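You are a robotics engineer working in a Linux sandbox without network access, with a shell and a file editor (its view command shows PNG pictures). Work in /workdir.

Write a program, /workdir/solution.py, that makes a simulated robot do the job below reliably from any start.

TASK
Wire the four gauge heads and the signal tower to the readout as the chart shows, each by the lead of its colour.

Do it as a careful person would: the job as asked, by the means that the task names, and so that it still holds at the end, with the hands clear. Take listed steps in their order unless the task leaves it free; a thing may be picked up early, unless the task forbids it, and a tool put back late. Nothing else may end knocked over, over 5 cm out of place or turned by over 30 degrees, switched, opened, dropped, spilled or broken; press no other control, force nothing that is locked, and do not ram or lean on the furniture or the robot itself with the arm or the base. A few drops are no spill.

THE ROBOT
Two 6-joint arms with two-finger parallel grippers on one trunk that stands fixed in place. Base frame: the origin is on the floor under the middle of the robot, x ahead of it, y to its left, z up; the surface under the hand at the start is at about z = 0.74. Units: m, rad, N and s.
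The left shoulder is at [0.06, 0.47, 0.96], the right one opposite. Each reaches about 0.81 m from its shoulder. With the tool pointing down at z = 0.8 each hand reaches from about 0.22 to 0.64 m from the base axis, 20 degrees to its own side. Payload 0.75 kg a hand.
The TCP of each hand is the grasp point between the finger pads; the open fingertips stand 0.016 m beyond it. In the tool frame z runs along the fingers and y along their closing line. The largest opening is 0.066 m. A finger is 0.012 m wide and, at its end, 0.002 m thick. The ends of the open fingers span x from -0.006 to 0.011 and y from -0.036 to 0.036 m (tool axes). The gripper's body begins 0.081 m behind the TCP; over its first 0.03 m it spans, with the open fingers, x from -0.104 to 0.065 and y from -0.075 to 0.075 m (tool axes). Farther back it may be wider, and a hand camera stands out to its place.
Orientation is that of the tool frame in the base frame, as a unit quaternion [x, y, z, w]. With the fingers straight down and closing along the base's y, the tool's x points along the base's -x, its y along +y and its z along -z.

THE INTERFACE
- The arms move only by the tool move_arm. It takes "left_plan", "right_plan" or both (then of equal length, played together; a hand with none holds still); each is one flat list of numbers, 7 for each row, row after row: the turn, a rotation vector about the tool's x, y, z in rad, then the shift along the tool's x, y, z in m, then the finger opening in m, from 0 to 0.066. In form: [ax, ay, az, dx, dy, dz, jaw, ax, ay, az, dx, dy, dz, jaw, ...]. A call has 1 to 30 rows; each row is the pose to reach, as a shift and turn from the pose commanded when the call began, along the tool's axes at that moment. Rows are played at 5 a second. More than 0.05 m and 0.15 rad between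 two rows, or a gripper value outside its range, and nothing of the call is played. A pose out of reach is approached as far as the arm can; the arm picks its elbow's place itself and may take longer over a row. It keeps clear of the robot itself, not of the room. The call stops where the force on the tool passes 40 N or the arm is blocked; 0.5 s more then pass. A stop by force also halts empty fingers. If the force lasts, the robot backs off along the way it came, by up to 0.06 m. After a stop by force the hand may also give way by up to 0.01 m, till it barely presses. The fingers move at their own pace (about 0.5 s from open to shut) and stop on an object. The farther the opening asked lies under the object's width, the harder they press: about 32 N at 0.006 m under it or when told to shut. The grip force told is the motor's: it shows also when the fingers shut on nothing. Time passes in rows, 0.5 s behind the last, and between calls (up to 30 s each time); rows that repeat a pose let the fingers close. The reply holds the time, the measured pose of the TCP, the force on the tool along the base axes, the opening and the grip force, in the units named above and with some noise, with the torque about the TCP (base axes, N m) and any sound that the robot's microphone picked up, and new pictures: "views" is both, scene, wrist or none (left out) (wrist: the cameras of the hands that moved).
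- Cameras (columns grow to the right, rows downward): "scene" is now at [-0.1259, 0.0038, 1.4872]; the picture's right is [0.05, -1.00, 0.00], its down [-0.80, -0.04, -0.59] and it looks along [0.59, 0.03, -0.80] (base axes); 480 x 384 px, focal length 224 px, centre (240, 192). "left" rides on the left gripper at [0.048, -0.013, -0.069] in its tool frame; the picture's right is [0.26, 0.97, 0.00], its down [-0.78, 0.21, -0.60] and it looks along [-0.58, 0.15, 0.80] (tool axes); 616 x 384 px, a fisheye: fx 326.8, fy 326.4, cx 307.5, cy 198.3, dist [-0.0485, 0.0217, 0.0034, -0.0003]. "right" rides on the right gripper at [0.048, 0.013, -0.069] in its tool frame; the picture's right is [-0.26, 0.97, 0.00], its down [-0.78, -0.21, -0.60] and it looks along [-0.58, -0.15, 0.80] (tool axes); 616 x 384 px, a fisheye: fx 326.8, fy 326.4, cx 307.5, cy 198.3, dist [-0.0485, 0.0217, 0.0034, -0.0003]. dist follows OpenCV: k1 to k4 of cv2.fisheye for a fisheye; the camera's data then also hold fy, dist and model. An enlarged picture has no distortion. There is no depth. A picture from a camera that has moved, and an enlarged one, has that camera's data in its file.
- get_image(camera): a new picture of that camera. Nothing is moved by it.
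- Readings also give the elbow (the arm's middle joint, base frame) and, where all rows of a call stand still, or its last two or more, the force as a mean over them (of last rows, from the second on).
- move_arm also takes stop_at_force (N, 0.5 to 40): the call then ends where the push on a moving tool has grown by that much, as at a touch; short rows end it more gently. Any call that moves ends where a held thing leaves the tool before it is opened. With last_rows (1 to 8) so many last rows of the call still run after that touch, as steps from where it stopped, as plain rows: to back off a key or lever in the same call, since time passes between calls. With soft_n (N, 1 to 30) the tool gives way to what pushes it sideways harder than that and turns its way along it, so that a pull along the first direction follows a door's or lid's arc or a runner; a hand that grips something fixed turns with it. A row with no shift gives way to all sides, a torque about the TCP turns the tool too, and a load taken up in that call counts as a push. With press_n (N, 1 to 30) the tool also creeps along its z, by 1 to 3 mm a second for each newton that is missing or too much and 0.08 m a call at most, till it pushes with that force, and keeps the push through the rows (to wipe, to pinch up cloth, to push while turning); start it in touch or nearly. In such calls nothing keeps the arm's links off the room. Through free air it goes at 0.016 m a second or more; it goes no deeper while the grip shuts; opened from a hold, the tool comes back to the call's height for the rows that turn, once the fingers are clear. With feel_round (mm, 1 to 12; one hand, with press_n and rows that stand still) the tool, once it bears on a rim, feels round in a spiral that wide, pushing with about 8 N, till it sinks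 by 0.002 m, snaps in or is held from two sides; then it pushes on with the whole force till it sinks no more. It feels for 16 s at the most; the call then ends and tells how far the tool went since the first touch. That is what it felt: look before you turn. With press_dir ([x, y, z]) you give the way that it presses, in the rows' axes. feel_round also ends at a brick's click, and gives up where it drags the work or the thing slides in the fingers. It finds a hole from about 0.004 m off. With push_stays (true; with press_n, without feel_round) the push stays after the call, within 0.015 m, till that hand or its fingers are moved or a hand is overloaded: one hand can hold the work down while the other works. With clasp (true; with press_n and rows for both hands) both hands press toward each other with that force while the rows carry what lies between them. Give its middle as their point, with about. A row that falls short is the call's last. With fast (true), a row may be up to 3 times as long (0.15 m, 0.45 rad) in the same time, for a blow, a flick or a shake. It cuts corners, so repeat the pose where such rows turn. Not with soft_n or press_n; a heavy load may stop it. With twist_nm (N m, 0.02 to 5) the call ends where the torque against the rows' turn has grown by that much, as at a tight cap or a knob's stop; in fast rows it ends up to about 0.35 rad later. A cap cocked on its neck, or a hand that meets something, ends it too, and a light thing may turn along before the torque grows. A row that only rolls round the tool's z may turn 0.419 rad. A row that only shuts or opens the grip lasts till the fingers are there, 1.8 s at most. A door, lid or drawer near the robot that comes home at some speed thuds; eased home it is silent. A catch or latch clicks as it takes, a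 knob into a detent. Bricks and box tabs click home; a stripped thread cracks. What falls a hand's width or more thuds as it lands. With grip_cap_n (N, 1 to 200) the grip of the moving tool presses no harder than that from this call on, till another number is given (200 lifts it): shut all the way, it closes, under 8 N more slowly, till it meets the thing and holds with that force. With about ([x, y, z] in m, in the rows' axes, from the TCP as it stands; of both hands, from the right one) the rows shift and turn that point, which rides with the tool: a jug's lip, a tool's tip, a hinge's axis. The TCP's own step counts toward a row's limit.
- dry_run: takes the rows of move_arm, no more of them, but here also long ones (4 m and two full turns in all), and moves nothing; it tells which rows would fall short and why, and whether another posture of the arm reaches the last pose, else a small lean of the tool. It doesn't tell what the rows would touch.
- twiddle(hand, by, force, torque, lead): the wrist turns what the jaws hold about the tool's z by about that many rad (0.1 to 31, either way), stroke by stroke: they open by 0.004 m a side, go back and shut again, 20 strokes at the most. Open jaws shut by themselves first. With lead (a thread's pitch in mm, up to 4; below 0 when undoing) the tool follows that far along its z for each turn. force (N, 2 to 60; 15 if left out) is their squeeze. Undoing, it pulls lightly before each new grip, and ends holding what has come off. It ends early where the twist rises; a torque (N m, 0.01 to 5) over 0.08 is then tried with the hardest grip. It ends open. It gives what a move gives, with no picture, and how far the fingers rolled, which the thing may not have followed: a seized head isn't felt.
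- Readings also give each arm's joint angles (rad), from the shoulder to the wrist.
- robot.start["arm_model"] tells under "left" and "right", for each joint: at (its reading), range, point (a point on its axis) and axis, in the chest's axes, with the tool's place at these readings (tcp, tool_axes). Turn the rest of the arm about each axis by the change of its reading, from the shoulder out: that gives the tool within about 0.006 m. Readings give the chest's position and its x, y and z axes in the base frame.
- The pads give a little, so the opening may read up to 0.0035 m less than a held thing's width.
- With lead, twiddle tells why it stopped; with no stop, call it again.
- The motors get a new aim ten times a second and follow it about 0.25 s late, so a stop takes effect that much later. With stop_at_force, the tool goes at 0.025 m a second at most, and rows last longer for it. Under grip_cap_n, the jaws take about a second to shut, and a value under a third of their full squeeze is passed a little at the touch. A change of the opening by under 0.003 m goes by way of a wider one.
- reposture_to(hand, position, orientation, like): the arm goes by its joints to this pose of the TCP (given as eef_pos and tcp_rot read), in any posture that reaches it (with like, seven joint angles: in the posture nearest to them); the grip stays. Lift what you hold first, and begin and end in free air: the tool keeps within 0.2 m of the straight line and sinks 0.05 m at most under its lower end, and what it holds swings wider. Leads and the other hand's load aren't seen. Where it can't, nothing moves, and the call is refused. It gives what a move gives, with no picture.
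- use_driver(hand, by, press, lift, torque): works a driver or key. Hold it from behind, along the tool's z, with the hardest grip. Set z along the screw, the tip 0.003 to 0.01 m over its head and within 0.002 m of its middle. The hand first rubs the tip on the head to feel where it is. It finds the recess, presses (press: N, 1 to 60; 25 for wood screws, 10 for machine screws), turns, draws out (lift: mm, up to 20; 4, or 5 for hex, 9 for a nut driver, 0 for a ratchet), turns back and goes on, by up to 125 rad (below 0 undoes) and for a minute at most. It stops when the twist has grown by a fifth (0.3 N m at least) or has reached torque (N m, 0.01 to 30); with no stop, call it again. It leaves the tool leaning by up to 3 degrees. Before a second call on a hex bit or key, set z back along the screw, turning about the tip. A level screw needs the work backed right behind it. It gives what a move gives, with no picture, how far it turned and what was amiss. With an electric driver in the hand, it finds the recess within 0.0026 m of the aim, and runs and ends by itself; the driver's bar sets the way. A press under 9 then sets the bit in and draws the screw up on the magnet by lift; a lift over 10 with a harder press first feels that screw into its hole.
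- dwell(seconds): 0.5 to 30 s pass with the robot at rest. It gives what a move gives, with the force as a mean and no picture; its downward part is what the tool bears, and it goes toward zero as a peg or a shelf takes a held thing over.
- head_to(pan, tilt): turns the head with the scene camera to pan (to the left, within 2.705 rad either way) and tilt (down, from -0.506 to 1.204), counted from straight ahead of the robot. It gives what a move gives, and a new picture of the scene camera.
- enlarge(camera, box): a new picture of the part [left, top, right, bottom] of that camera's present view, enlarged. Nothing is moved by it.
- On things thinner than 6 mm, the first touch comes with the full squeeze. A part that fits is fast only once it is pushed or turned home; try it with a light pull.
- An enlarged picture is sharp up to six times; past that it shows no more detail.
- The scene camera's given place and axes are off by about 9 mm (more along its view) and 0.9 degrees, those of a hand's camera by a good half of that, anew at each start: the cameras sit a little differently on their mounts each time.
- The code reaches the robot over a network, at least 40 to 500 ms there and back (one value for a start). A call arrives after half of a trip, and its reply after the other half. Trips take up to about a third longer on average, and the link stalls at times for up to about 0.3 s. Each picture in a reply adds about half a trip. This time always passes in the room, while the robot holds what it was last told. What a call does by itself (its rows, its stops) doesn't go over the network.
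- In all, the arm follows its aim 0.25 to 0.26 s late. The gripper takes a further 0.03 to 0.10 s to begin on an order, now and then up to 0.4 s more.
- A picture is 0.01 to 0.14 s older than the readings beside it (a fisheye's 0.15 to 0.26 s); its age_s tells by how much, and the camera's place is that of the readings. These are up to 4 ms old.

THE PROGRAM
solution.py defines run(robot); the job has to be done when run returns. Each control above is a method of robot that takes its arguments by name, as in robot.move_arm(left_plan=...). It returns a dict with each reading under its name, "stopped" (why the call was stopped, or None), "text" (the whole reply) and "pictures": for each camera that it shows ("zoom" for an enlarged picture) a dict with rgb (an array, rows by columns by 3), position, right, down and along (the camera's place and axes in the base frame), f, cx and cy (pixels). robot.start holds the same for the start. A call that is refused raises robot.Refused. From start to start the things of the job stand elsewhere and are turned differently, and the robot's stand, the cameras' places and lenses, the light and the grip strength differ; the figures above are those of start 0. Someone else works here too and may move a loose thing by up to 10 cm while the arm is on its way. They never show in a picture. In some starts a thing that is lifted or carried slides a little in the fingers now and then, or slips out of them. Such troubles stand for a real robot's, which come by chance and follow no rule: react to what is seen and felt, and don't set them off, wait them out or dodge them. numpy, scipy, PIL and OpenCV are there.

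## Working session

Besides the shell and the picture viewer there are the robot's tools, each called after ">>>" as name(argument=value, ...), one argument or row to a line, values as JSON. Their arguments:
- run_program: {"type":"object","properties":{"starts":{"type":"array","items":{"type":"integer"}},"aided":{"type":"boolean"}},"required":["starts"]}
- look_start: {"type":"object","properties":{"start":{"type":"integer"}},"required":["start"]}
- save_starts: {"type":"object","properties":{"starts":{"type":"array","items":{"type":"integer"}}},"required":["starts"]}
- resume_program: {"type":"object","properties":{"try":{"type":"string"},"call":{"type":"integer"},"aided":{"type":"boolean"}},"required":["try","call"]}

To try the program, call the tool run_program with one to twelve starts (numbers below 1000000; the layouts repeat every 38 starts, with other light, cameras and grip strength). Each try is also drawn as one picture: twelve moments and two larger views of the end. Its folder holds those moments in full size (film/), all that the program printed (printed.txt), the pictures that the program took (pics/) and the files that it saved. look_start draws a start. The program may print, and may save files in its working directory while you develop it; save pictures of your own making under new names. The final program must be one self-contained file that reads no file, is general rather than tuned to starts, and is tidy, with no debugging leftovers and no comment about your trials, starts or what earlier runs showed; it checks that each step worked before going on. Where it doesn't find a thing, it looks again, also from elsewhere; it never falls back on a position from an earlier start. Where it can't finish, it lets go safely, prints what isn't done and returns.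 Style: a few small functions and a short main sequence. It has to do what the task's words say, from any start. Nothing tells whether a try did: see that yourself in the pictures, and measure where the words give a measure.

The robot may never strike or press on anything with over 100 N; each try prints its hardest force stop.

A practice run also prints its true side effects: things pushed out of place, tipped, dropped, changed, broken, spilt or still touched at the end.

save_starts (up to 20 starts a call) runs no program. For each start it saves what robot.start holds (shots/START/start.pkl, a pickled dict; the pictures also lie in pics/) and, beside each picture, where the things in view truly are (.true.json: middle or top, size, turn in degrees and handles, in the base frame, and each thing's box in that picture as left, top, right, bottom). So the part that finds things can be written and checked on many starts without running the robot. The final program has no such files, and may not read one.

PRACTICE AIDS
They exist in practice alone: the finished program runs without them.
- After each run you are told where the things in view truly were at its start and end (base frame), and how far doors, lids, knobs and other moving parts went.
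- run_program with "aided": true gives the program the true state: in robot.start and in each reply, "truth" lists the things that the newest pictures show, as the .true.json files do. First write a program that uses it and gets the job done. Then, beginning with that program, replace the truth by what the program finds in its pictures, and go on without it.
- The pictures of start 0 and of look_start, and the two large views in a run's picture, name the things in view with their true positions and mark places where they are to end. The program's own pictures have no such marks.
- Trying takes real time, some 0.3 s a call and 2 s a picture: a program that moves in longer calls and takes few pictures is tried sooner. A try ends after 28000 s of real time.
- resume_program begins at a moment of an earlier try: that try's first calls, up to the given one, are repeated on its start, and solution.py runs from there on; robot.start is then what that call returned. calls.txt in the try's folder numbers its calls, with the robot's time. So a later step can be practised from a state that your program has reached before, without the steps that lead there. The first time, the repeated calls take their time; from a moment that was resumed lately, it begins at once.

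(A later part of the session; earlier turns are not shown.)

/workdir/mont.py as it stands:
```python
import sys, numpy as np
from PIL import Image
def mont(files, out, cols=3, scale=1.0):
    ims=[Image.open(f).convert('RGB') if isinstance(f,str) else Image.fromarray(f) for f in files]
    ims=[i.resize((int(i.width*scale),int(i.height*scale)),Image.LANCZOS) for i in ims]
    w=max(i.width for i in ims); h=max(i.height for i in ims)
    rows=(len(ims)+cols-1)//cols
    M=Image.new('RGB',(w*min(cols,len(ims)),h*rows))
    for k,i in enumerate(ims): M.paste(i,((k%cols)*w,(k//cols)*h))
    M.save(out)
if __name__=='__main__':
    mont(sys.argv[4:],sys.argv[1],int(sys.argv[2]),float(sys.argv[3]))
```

View /workdir/tmp/m.png

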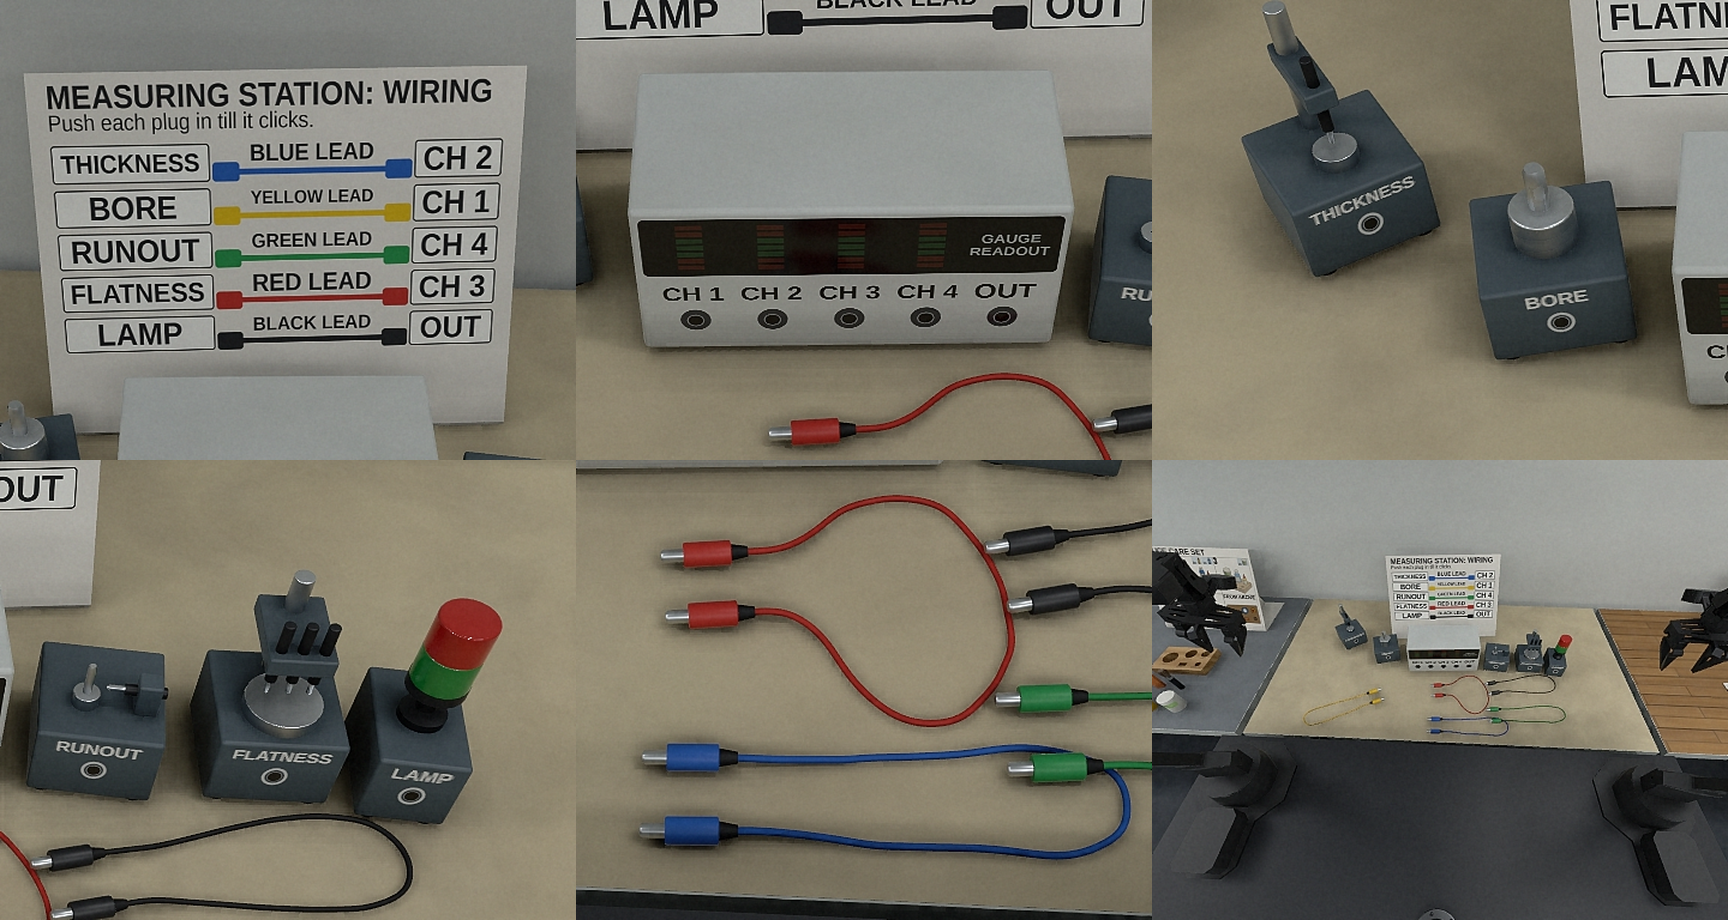

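```bash
cd /workdir; python3 -c "
import json,glob
for i in range(12):
    seen={}
    for f in glob.glob(f'shots/{i}/pics/*.true.json'):
        for t in json.load(open(f))['things']:
            if 'lead' in t['name'] or 'plug' in t['name']: continue
            t.pop('box',0); seen[t['name']]=t
    print(i,[(t['name'],t['centre'],t.get('size'),t.get('yaw'),t.get('foot_top_z'),[k for k in t if k not in ('name','centre','size','yaw','tilt','foot_top_z')]) for t in seen.values()])
" | cut -c1-900
cat > solution.py <<'EOF'
import numpy as np, pickle
from scipy.spatial.transform import Rotation as R

def tool(yaw, tilt):
    return R.from_euler('z', yaw, degrees=True) * R.from_euler('y', -tilt, degrees=True) * R.from_quat([0, 1, 0, 0])

class B:
    def __init__(s, robot):
        s.r = robot; s.o = robot.start; s.log = []
    def pose(s, h):
        return np.array(s.o[h + '_eef_pos']), R.from_quat(s.o[h + '_tcp_rot'])
    def go(s, h, p, r, jaw=0.066, **kw):
        p0, r0 = s.pose(h)
        d = r0.inv().apply(np.array(p) - p0); a = (r0.inv() * r).as_rotvec()
        n = int(max(np.linalg.norm(d) / 0.04, np.linalg.norm(a) / 0.13)) + 1
        rows = [float(v) for i in range(1, n + 1) for v in (*(a * i / n), *(d * i / n), jaw)]
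        s.o = s.r.move_arm(**{h + '_plan': rows}, **kw)
        p1, r1 = s.pose(h)
        print(h, 'err mm', np.round((p1 - p) * 1000, 1), 'deg', np.round(np.degrees((r1 * r.inv()).as_rotvec()), 1), s.o['stopped'], s.o[h + '_force'], s.o[h + '_joint angles'])
    def zoom(s, cam, box):
        o = s.r.enlarge(camera=cam, box=[float(b) for b in box]); s.log.append((cam, box, s.o, o))
        return o

def proj(c, p):
    d = np.array(p) - c['position']
    return np.array([c['cx'] + c['f'] * (d @ c['right']) / (d @ c['along']), c['cy'] + c['f'] * (d @ c['down']) / (d @ c['along'])])

def run(robot):
    b = B(robot); c = robot.start['pictures']['scene']
    b.go('right', [0.3, -0.5, 1.05], tool(0, 0))
    b.go('left', [0.3, 0.5, 1.05], tool(0, 0))
    for box in ([140, 120, 220, 184], [272, 125, 362, 175]):
        o = b.zoom('scene', box)
        print([t for t in o['truth'] if 'lead' not in t['name'] and 'plug' not in t['name']])
    b.go('left', [0.3, 0.15, 0.95], tool(0, 0), 0.02)
    b.go('right', [0.3, -0.15, 1.0], tool(80, 55))
    o = robot.get_image(camera='right')
    b.zoom('right', [200, 80, 420, 300])
    u = proj(c, [0.3, 0.15, 1.03]); b.zoom('scene', [u[0] - 60, u[1] - 48, u[0] + 60, u[1] + 48])
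    b.go('left', [0.3, 0.15, 0.95], tool(-90, 0), 0.02)
    b.zoom('right', [200, 80, 420, 300])
    u = proj(c, [0.3, 0.15, 1.03]); b.zoom('scene', [u[0] - 60, u[1] - 48, u[0] + 60, u[1] + 48])
    pickle.dump(b.log, open('log.pkl', 'wb'))
EOF
```

```text
0 [('gauge readout', [0.574, 0.018, 0.8], [0.25, 0.12, 0.12], -86.0, [0.74, 0.86], [])]
1 [('flatness head', [0.555, -0.249, 0.81], [0.085, 0.09, 0.14], -87.0, [0.74, 0.88], [])]
2 [('runout head', [0.469, -0.092, 0.787], [0.085, 0.09, 0.094], -93.0, [0.74, 0.834], [])]
3 [('runout head', [0.53, -0.139, 0.787], [0.085, 0.09, 0.094], -94.0, [0.74, 0.834], [])]
4 [('gauge readout', [0.541, 0.063, 0.8], [0.25, 0.12, 0.12], -87.0, [0.74, 0.86], [])]
5 [('gauge readout', [0.539, 0.015, 0.8], [0.25, 0.12, 0.12], -87.0, [0.74, 0.86], [])]
6 [('gauge readout', [0.531, 0.004, 0.8], [0.25, 0.12, 0.12], -94.0, [0.74, 0.86], [])]
7 [('gauge readout', [0.537, -0.002, 0.8], [0.25, 0.12, 0.12], -96.0, [0.74, 0.86], [])]
8 [('bore head', [0.545, 0.126, 0.797], [0.09, 0.09, 0.115], -64.0, [0.74, 0.855], [])]
9 [('runout head', [0.574, -0.095, 0.787], [0.085, 0.09, 0.094], -100.0, [0.74, 0.834], [])]
10 [('bore head', [0.568, 0.228, 0.797], [0.09, 0.09, 0.115], -103.0, [0.74, 0.855], [])]
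11 [('gauge readout', [0.623, 0.113, 0.8], [0.25, 0.12, 0.12], -95.0, [0.74, 0.86], [])]
```

>>> run_program(
  starts=[0],
  aided=true,
)

```text
start 0: the program ran to its end; ended at 17 s after 12 calls; force stops 0; side effects: none; picture: runs/004_start0/film.png
truly, at the start (base frame, m): blue lead middle [0.29, -0.102, 0.743]; blue plug middle [0.262, 0.031, 0.747], turned 175.0 degrees; blue plug middle [0.306, 0.033, 0.747], turned 26.0 degrees; yellow lead middle [0.328, 0.363, 0.743]; yellow plug middle [0.367, 0.232, 0.747], turned 30.0 degrees; yellow plug middle [0.406, 0.25, 0.747], turned -157.0 degrees; green lead middle [0.345, -0.294, 0.743]; green plug middle [0.31, -0.162, 0.747], turned 177.0 degrees; green plug middle [0.354, -0.158, 0.747], turned 15.0 degrees; red lead middle [0.419, -0.081, 0.743]; red plug middle [0.401, 0.027, 0.747], turned -176.0 degrees; red plug middle [0.444, 0.033, 0.747], turned 177.0 degrees; black lead middle [0.468, -0.293, 0.743]; black plug middle [0.421, -0.168, 0.747], turned -171.0 degrees; black plug middle [0.463, -0.157, 0.747], turned 17.0 degrees; gauge readout middle [0.574, 0.018, 0.8], turned -86.0 degrees
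truly, at the end (base frame, m): blue lead middle [0.29, -0.102, 0.743]; blue plug middle [0.262, 0.031, 0.747], turned 175.0 degrees; blue plug middle [0.306, 0.033, 0.747], turned 26.0 degrees; yellow lead middle [0.328, 0.363, 0.743]; yellow plug middle [0.367, 0.232, 0.747], turned 30.0 degrees; yellow plug middle [0.406, 0.25, 0.747], turned -157.0 degrees; green lead middle [0.345, -0.294, 0.743]; green plug middle [0.31, -0.162, 0.747], turned 177.0 degrees; green plug middle [0.354, -0.158, 0.747], turned 15.0 degrees; red lead middle [0.419, -0.081, 0.743]; red plug middle [0.401, 0.027, 0.747], turned -176.0 degrees; red plug middle [0.444, 0.033, 0.747], turned 177.0 degrees; black lead middle [0.468, -0.293, 0.743]; black plug middle [0.421, -0.168, 0.747], turned -171.0 degrees; black plug middle [0.463, -0.157, 0.747], turned 17.0 degrees; gauge readout middle [0.574, 0.018, 0.8], turned -86.0 degrees
right err mm [-0.4  1.6  0.3] deg [ 0.5  0.2 -0.2] None [3.3, -0.2, 1.2] [-0.126, -0.386, 0.0, 1.991, 0.009, 1.541, -0.124]
left err mm [-1.   0.8 -1.7] deg [-0.7 -0.3  0.2] None [2.6, 0.5, 0.3] [-0.14, -0.393, 0.0, 2.002, 0.014, 1.529, -0.138]
[{'name': 'signal tower', 'centre': [0.556, -0.391, 0.814], 'size': [0.06, 0.09, 0.148], 'yaw': -96.0, 'tilt': 0, 'foot_top_z': [0.74, 0.888]}]
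[{'name': 'signal tower', 'centre': [0.556, -0.391, 0.814], 'size': [0.06, 0.09, 0.148], 'yaw': -96.0, 'tilt': 0, 'foot_top_z': [0.74, 0.888]}]
left err mm [-3.3  4.1 -0.4] deg [ 0.6  0.3 -0.5] None [-2.7, 2.4, -0.9] [0.929, 0.18, 0.0, 1.712, -0.002, 1.258, 0.922]
right err mm [-4.7 -3.7 -3.2] deg [-0.7 -0.1  0.2] None [-1.3, -2.3, -0.8] [0.648, -0.192, 0.0, 2.295, 1.222, 0.628, -1.651]
left err mm [ 0.4 -1.4 -0.5] deg [0.2 0.  0.6] None [-1.5, 2.0, 0.1] [0.929, 0.195, 0.0, 1.691, -0.002, 1.258, -0.632]
```

```bash
cd /workdir; ls runs/004_start0 runs/004_start0/pics | tr '\n' ' '; python3 mont.py tmp/m.png 3 1.0 $(ls runs/004_start0/pics/*.png | tail -5)
```

```text
runs/004_start0: calls.txt film film.png log.pkl pics printed.txt solution.py  runs/004_start0/pics: 000_left.json 000_left.png 000_right.json 000_right.png 000_scene.json 000_scene.png 004_zoom.json 004_zoom.png 005_zoom.json 005_zoom.png 009_right.json 009_right.png 010_zoom.json 010_zoom.png 011_zoom.json 011_zoom.png 013_zoom.json 013_zoom.png 014_zoom.json 014_zoom.png 
```

View /workdir/tmp/m.png

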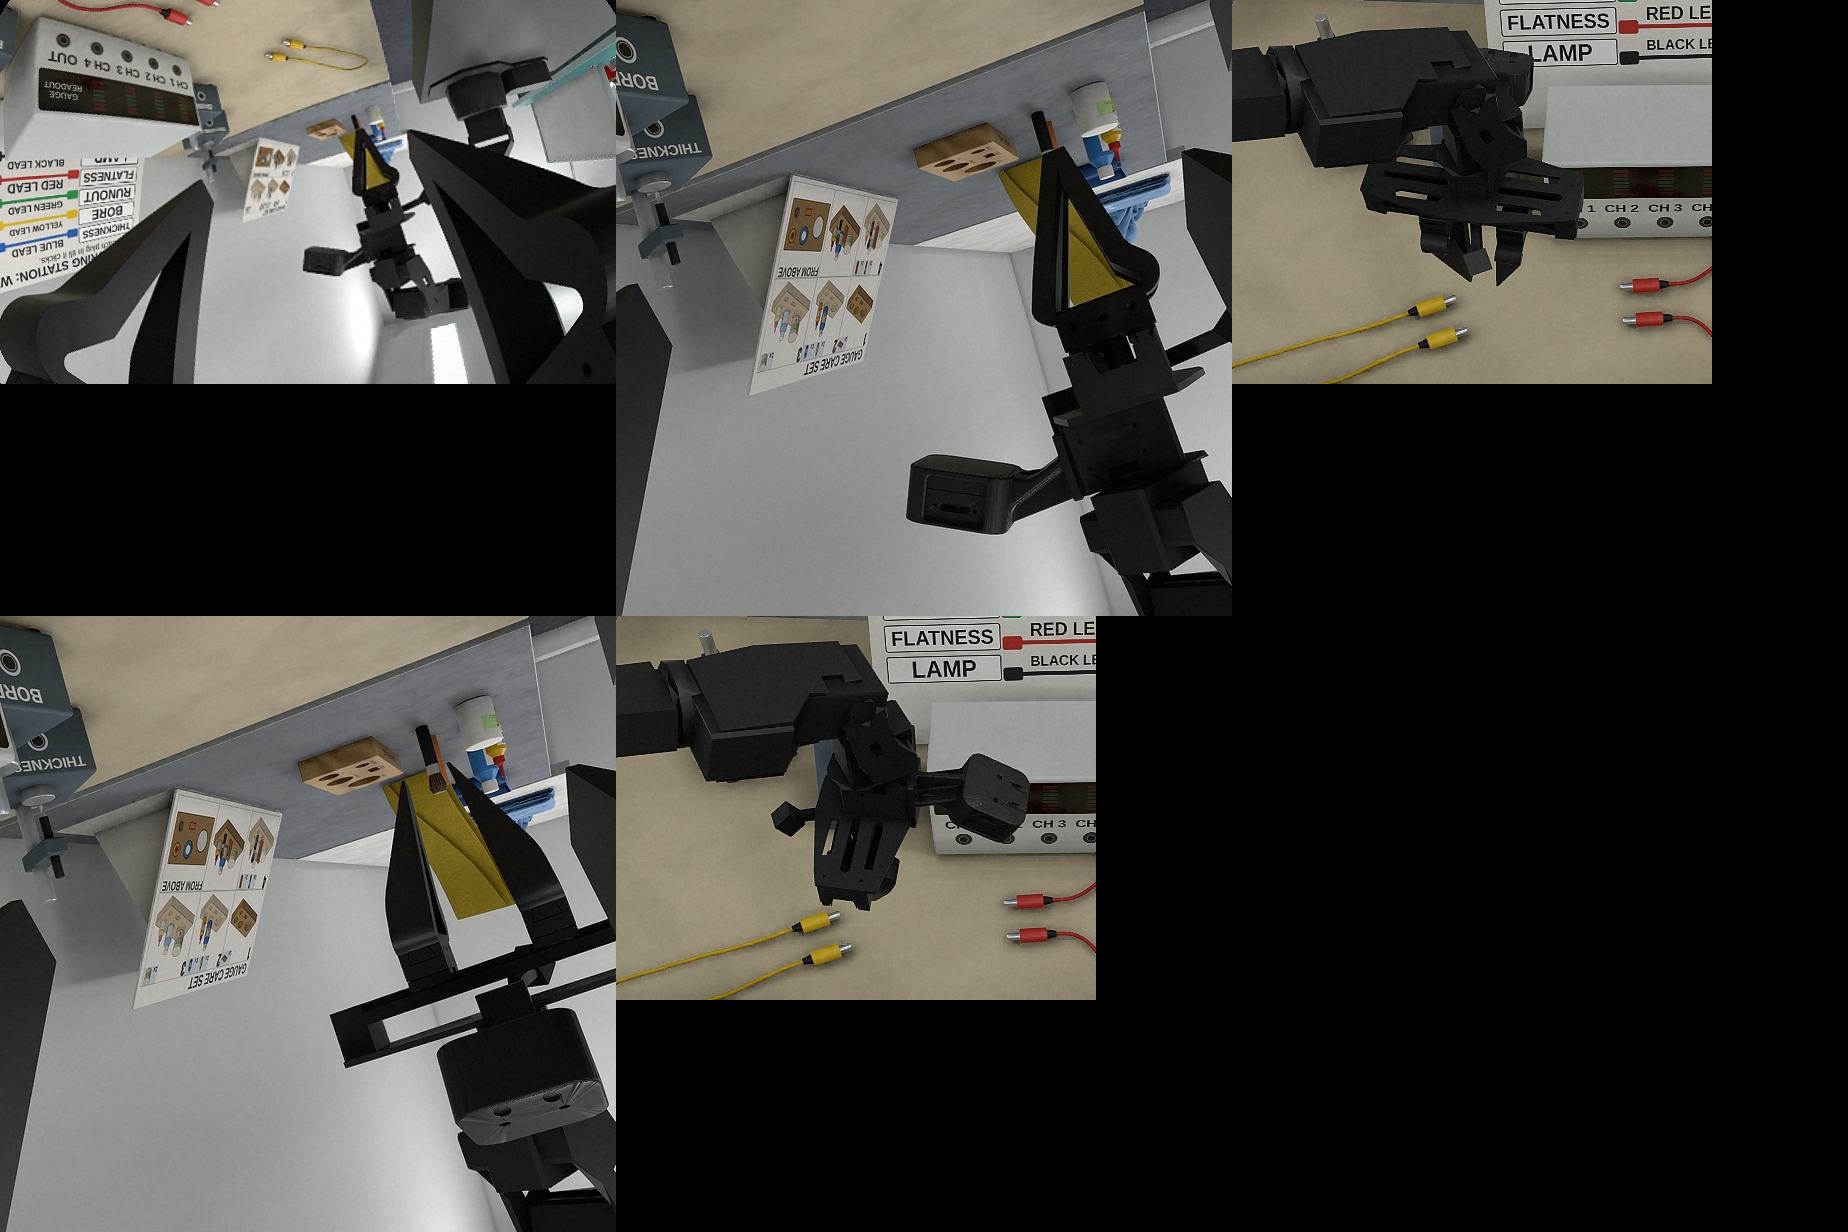

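```bash
cd /workdir; cat > exp_base.py <<'EOF'
import numpy as np, pickle
from scipy.spatial.transform import Rotation as R

def tool(yaw, tilt, roll=0):
    return R.from_euler('ZXY', [yaw, roll, -tilt], degrees=True) * R.from_quat([0, 1, 0, 0])

class B:
    def __init__(s, robot):
        s.r = robot; s.o = robot.start; s.log = []; s.txt = open('out.txt', 'w')
    def p(s, *a):
        print(*a, file=s.txt, flush=True)
    def pose(s, h):
        return np.array(s.o[h + '_eef_pos']), R.from_quat(s.o[h + '_tcp_rot'])
    def go(s, h, p, r, jaw=0.066, step=0.04, hold=0, tag='', **kw):
        p0, r0 = s.pose(h)
        d = r0.inv().apply(np.array(p) - p0); a = (r0.inv() * r).as_rotvec()
        n = int(max(np.linalg.norm(d) / step, np.linalg.norm(a) / 0.13)) + 1
        rows = [float(v) for i in list(range(1, n + 1)) + [n] * hold for v in (*(a * i / n), *(d * i / n), jaw)]
        s.o = s.r.move_arm(**{h + '_plan': rows}, **kw)
        p1, r1 = s.pose(h)
        s.log.append(('go', h, tag, s.o))
        s.p(h, tag, 'at', p1, 'err mm', np.round((p1 - p) * 1000, 1), 'deg', np.round(np.degrees((r1 * r.inv()).as_rotvec()), 1), s.o['stopped'], s.o[h + '_force'], s.o[h + '_opening'])
    def zoom(s, cam, box, tag=''):
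        o = s.r.enlarge(camera=cam, box=[float(b) for b in box]); s.log.append(('zoom', cam, tag, {**s.o, **o, 'box': box}))
        return o
    def save(s):
        pickle.dump(s.log, open('log.pkl', 'wb'))

def proj(c, p):
    d = np.array(p) - c['position']
    return np.array([c['cx'] + c['f'] * (d @ c['right']) / (d @ c['along']), c['cy'] + c['f'] * (d @ c['down']) / (d @ c['along'])])
EOF
cat exp_base.py - > solution.py <<'EOF'

def run(robot):
    b = B(robot); c = robot.start['pictures']['scene']
    b.log.append(('start', '', '', robot.start))
    rng = np.random.default_rng(0)
    b.go('right', [0.3, -0.5, 1.05], tool(0, 0))
    b.go('left', [0.3, 0.5, 1.05], tool(0, 0))
    for y in (0.3, 0.0, -0.3):
        u = proj(c, [0.44, y, 0.75]); b.zoom('scene', [u[0] - 60, u[1] - 48, u[0] + 60, u[1] + 48], 'survey')
    for h, sg in (('left', 1), ('right', -1)):
        for jaw in (0.05, 0.03, 0.015, 0.0):
            b.go(h, [0.3, sg * 0.3, 0.95], tool(0, -25), jaw, hold=3)
            b.zoom(h, [168, 30, 448, 310], 'fingers')
        for k in range(20):
            yaw = -sg * (-20 + 110 * k / 19) 
            tgt = np.array([0.45, sg * 0.02])
            pos = tgt - rng.uniform(0.15, 0.25) * np.array([np.cos(np.radians(yaw)), np.sin(np.radians(yaw))])
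            b.go(h, [min(pos[0], 0.38), pos[1] + sg * 0.08, rng.uniform(0.86, 0.96)], tool(yaw, rng.uniform(-5, 25), -sg * rng.uniform(-5, 20)), hold=2, views='wrist', tag='cal')
        b.go(h, [0.3, sg * 0.5, 1.05], tool(0, 0))
    b.save()
EOF
```

```text
(no output)
```

>>> run_program(
  starts=[0,3],
  aided=true,
)

```text
start 0: the program ran to its end; ended at 101 s after 63 calls; force stops 0; side effects: none; picture: runs/005_start0/film.png
truly, at the start (base frame, m): blue lead middle [0.29, -0.102, 0.743]; blue plug middle [0.262, 0.031, 0.747], turned 175.0 degrees; blue plug middle [0.306, 0.033, 0.747], turned 26.0 degrees; yellow lead middle [0.328, 0.363, 0.743]; yellow plug middle [0.367, 0.232, 0.747], turned 30.0 degrees; yellow plug middle [0.406, 0.25, 0.747], turned -157.0 degrees; green lead middle [0.345, -0.294, 0.743]; green plug middle [0.31, -0.162, 0.747], turned 177.0 degrees; green plug middle [0.354, -0.158, 0.747], turned 15.0 degrees; red lead middle [0.419, -0.081, 0.743]; red plug middle [0.401, 0.027, 0.747], turned -176.0 degrees; red plug middle [0.444, 0.033, 0.747], turned 177.0 degrees; black lead middle [0.468, -0.293, 0.743]; black plug middle [0.421, -0.168, 0.747], turned -171.0 degrees; black plug middle [0.463, -0.157, 0.747], turned 17.0 degrees; gauge readout middle [0.574, 0.018, 0.8], turned -86.0 degrees
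truly, at the end (base frame, m): blue lead middle [0.29, -0.102, 0.743]; blue plug middle [0.262, 0.031, 0.747], turned 175.0 degrees; blue plug middle [0.306, 0.033, 0.747], turned 26.0 degrees; yellow lead middle [0.328, 0.363, 0.743]; yellow plug middle [0.367, 0.232, 0.747], turned 30.0 degrees; yellow plug middle [0.406, 0.25, 0.747], turned -157.0 degrees; green lead middle [0.345, -0.294, 0.743]; green plug middle [0.31, -0.162, 0.747], turned 177.0 degrees; green plug middle [0.354, -0.158, 0.747], turned 15.0 degrees; red lead middle [0.419, -0.081, 0.743]; red plug middle [0.401, 0.027, 0.747], turned -176.0 degrees; red plug middle [0.444, 0.033, 0.747], turned 177.0 degrees; black lead middle [0.468, -0.293, 0.743]; black plug middle [0.421, -0.168, 0.747], turned -171.0 degrees; black plug middle [0.463, -0.157, 0.747], turned 17.0 degrees; signal tower middle [0.556, -0.391, 0.814], turned -96.0 degrees

start 3: the program ran to its end; ended at 113 s after 63 calls; force stops 0; side effects: none; picture: runs/005_start3/film.png
truly, at the start (base frame, m): blue lead middle [0.266, -0.032, 0.743]; blue plug middle [0.311, 0.097, 0.747], turned -29.0 degrees; blue plug middle [0.35, 0.075, 0.747], turned -28.0 degrees; yellow lead middle [0.443, 0.411, 0.743]; yellow plug middle [0.413, 0.277, 0.747], turned 2.0 degrees; yellow plug middle [0.457, 0.275, 0.747], turned 174.0 degrees; green lead middle [0.298, -0.302, 0.743]; green plug middle [0.264, -0.17, 0.747], turned -180.0 degrees; green plug middle [0.307, -0.166, 0.747], turned 11.0 degrees; red lead middle [0.453, 0.063, 0.743]; red plug middle [0.367, 0.169, 0.747], turned -156.0 degrees; red plug middle [0.406, 0.19, 0.747], turned -158.0 degrees; black lead middle [0.423, -0.264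, 0.743]; black plug middle [0.378, -0.136, 0.747], turned -175.0 degrees; black plug middle [0.421, -0.128, 0.747], turned 16.0 degrees; runout head middle [0.53, -0.139, 0.787], turned -94.0 degrees
truly, at the end (base frame, m): blue lead middle [0.266, -0.032, 0.743]; blue plug middle [0.311, 0.097, 0.747], turned -29.0 degrees; blue plug middle [0.35, 0.075, 0.747], turned -28.0 degrees; yellow lead middle [0.443, 0.411, 0.743]; yellow plug middle [0.413, 0.277, 0.747], turned 2.0 degrees; yellow plug middle [0.457, 0.275, 0.747], turned 174.0 degrees; green lead middle [0.298, -0.302, 0.743]; green plug middle [0.264, -0.17, 0.747], turned -180.0 degrees; green plug middle [0.307, -0.166, 0.747], turned 11.0 degrees; red lead middle [0.453, 0.063, 0.743]; red plug middle [0.367, 0.169, 0.747], turned -156.0 degrees; red plug middle [0.406, 0.19, 0.747], turned -158.0 degrees; black lead middle [0.423, -0.264, 0.743]; black plug middle [0.378, -0.136, 0.747], turned -175.0 degrees; black plug middle [0.421, -0.128, 0.747], turned 16.0 degrees; thickness head middle [0.602, 0.437, 0.815], turned -77.0 degrees
```

```bash
cd /workdir; cut -c1-150 runs/005_start0/out.txt | sed -n 7,20p; python3 -c "
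import pickle
from mont import mont
L=pickle.load(open('runs/005_start0/log.pkl','rb'))
c=[o['pictures'][h]['rgb'] for k,h,t,o in L if t=='cal']
mont(c[::4][:9],'tmp/m.png',3,0.8)
c=[o['pictures']['zoom']['rgb'] for k,h,t,o in L if t=='fingers']
mont(c[:4],'tmp/m2.png',4,0.7)
"
```

```text
left cal at [0.2523 0.0293 0.8845] err mm [ 3.1  2.4 -2.5] deg [ 0.5 -0.6 -0.2] None [-1.1, 3.8, -0.4] 0.0659
left cal at [0.2282 0.0406 0.9437] err mm [ 2.4 -2.6 -7.6] deg [1.  0.2 0.3] None [1.3, -4.4, 1.3] 0.0659
left cal at [0.2444 0.0707 0.9613] err mm [-3.4  0.6  7.8] deg [-1.4 -0.1  0.2] None [-0.7, 3.5, -0.9] 0.0659
left cal at [0.2189 0.0891 0.8668] err mm [ 4.4 -0.1  3.4] deg [-0.1 -0.3 -0. ] None [0.7, -0.7, 1.3] 0.0659
left cal at [0.212  0.1122 0.9067] err mm [-2.  -0.8 -7.4] deg [ 0.5 -0.1 -0.1] None [1.1, -3.4, -1.0] 0.0659
left cal at [0.3004 0.1244 0.8816] err mm [1.4 0.6 9.2] deg [-0.7  0.2  0.4] None [0.3, -0.5, 1.4] 0.0659
left cal at [0.2451 0.1575 0.8908] err mm [-0.3  3.7 -7.6] deg [ 0.6  0.2 -0.4] None [2.1, -3.0, -1.8] 0.0659
left cal at [0.243  0.1777 0.9219] err mm [-2.3  1.1 -3.1] deg [ 0.4  0.2 -0.2] None [0.2, -0.6, -2.1] 0.0659
left cal at [0.3046 0.1712 0.9366] err mm [ 1.2 -1.3  4.5] deg [-0.7 -0.6  0.2] None [-2.4, 3.2, -1.6] 0.0659
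left cal at [0.2819 0.2041 0.946 ] err mm [ 0.1 -1.4 -2.9] deg [0.4 0.7 0.2] None [2.0, -2.1, 0.3] 0.0659
left cal at [0.2869 0.2246 0.8986] err mm [ 0.4 -2.6  6.4] deg [-0.8 -0.9 -0.4] None [-0.8, -0.7, 1.6] 0.0659
left cal at [0.3126 0.2333 0.9467] err mm [-0.6  2.6 -2.3] deg [0.3 0.2 0.2] None [-2.7, 2.3, -0.9] 0.0659
left cal at [0.3486 0.2197 0.9392] err mm [ 1.5 -0.7 -4.1] deg [0.6 1.3 0.2] None [3.1, -2.1, 0.0] 0.0659
left cal at [0.3156 0.2919 0.8715] err mm [ 1.  -3.4  5.6] deg [-1.1 -1.3 -0.3] None [0.1, -0.9, 1.7] 0.0659
```

View /workdir/tmp/m.png

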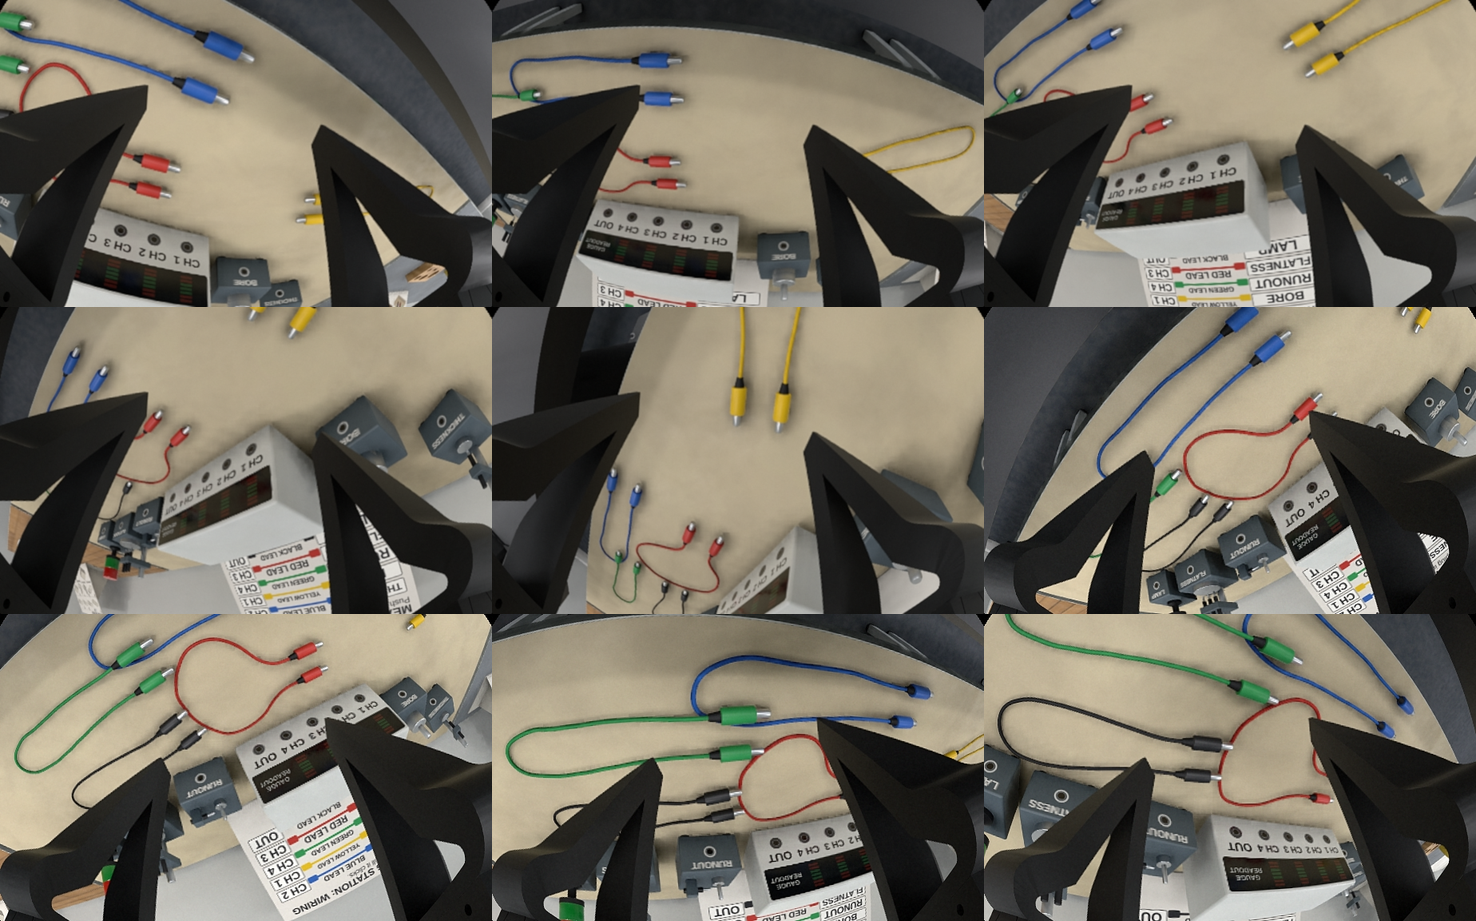

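View /workdir/tmp/m2.png

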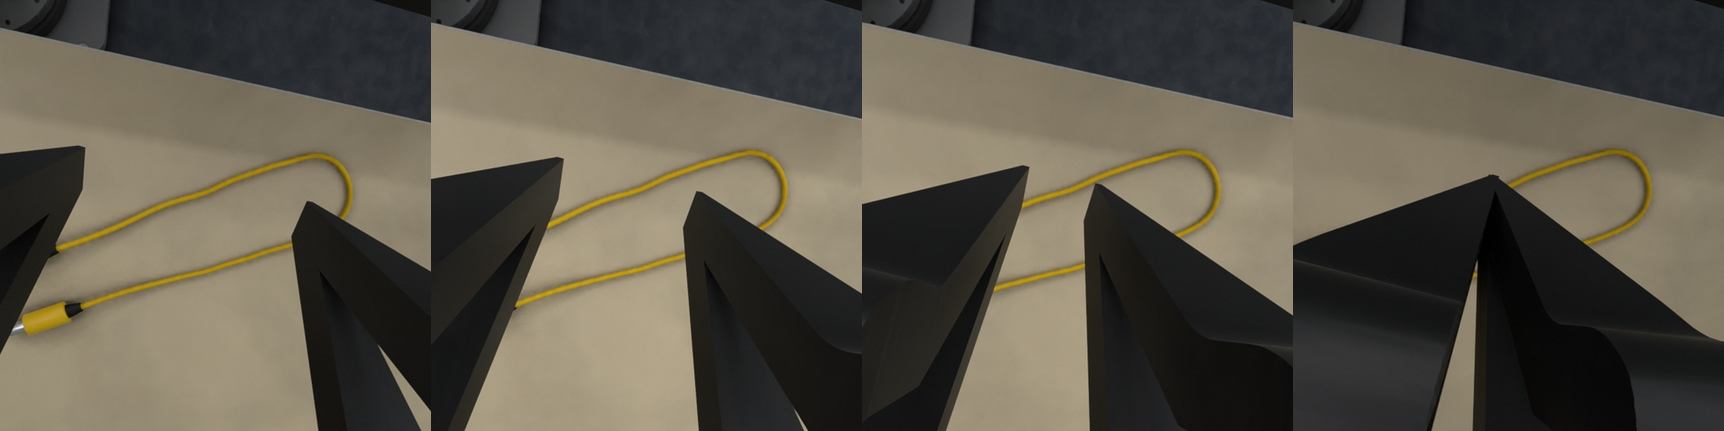

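```bash
cd /workdir; cat > an1.py <<'EOF'
import pickle, numpy as np, cv2, json, sys
from scipy.spatial.transform import Rotation as R
from scipy.optimize import least_squares
from mont import mont
np.set_printoptions(precision=4,suppress=True,linewidth=160)
def axes(c): return np.array([c['right'],c['down'],c['along']]).T
def pix(c,d):
    d=np.asarray(d)
    if c.get('model')=='fisheye':
        r=np.hypot(d[...,0],d[...,1]); th=np.arctan2(r,d[...,2]); k=c['dist']
        t=th*(1+k[0]*th**2+k[1]*th**4+k[2]*th**6+k[3]*th**8)
        return np.stack([c['cx']+c['f']*t*d[...,0]/r,c['cy']+c['fy']*t*d[...,1]/r],-1)
    return np.stack([c['cx']+c['f']*d[...,0]/d[...,2],c['cy']+c['f']*d[...,1]/d[...,2]],-1)
def proj(c,P): return pix(c,(np.asarray(P)-c['position'])@axes(c))
def load(f):
    c=json.load(open(f+'.json')); c={k:(np.array(v) if isinstance(v,list) else v) for k,v in c.items()}
    c['rgb']=cv2.imread(f+'.png')[...,::-1].copy(); return c
def rect(c,o,u,v,w,h,s):
    X,Y=np.meshgrid((np.arange(w)-w/2)*s,(np.arange(h)-h/2)*s)
    p=proj(c,np.array(o)+X[...,None]*np.array(u)+Y[...,None]*np.array(v)).astype('f4')-0.5
    return cv2.remap(c['rgb'],p[...,0],p[...,1],cv2.INTER_CUBIC)
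def grid(im,step):
    im=im.copy(); h,w=im.shape[:2]
    for x in range((w//2)%step,w,step):
        for y in range((h//2)%step,h,step): cv2.circle(im,(x,y),1,(255,0,255),-1)
    cv2.circle(im,(w//2,h//2),3,(0,255,255),1)
    return im
if __name__=='__main__':
    c=load('runs/003_start0/pics/006_zoom')
    a=grid(rect(c,[0.306,0.033,0.7475],[0,-1,0],[-1,0,0],900,300,0.0001),50)
    c=load('runs/003_start0/pics/003_zoom'); y=np.radians(4)
    n=np.array([np.cos(y),np.sin(y),0]); 
    b=grid(rect(c,np.array([0.574,0.018,0.8])-0.06*n,[n[1],-n[0],0],[0,0,-1],900,480,1/3000),30)
    cv2.imwrite('tmp/m.png',np.vstack([a,b])[...,::-1])
EOF
python3 an1.py; python3 -c "
import pickle
for r in ('005_start0','005_start3'):
  L=pickle.load(open(f'runs/{r}/log.pkl','rb')); seen={}
  for k,h,t,o in L:
    for x in o.get('truth',[]):
        if 'lead' not in x['name'] and 'plug' not in x['name']: seen[x['name']]=x
  for x in seen.values(): print(x)
"
```

```text
{'name': 'gauge readout', 'centre': [0.574, 0.018, 0.8], 'size': [0.25, 0.12, 0.12], 'yaw': -86.0, 'tilt': 0, 'foot_top_z': [0.74, 0.86]}
{'name': 'signal tower', 'centre': [0.556, -0.391, 0.814], 'size': [0.06, 0.09, 0.148], 'yaw': -96.0, 'tilt': 0, 'foot_top_z': [0.74, 0.888]}
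{'name': 'bore head', 'centre': [0.59, 0.232, 0.797], 'size': [0.09, 0.09, 0.115], 'yaw': -75.0, 'tilt': 0, 'foot_top_z': [0.74, 0.855]}
{'name': 'runout head', 'centre': [0.568, -0.179, 0.787], 'size': [0.085, 0.09, 0.094], 'yaw': -96.0, 'tilt': 0, 'foot_top_z': [0.74, 0.834]}
{'name': 'flatness head', 'centre': [0.569, -0.297, 0.81], 'size': [0.085, 0.09, 0.14], 'yaw': -91.0, 'tilt': 0, 'foot_top_z': [0.74, 0.88]}
{'name': 'runout head', 'centre': [0.53, -0.139, 0.787], 'size': [0.085, 0.09, 0.094], 'yaw': -94.0, 'tilt': 0, 'foot_top_z': [0.74, 0.834]}
{'name': 'gauge readout', 'centre': [0.608, 0.058, 0.8], 'size': [0.25, 0.12, 0.12], 'yaw': -96.0, 'tilt': 0, 'foot_top_z': [0.74, 0.86]}
{'name': 'thickness head', 'centre': [0.602, 0.437, 0.815], 'size': [0.09, 0.09, 0.15], 'yaw': -77.0, 'tilt': 0, 'foot_top_z': [0.74, 0.89]}
{'name': 'bore head', 'centre': [0.549, 0.269, 0.797], 'size': [0.09, 0.09, 0.115], 'yaw': -92.0, 'tilt': 0, 'foot_top_z': [0.74, 0.855]}
{'name': 'flatness head', 'centre': [0.56, -0.255, 0.81], 'size': [0.085, 0.09, 0.14], 'yaw': -90.0, 'tilt': 0, 'foot_top_z': [0.74, 0.88]}
```

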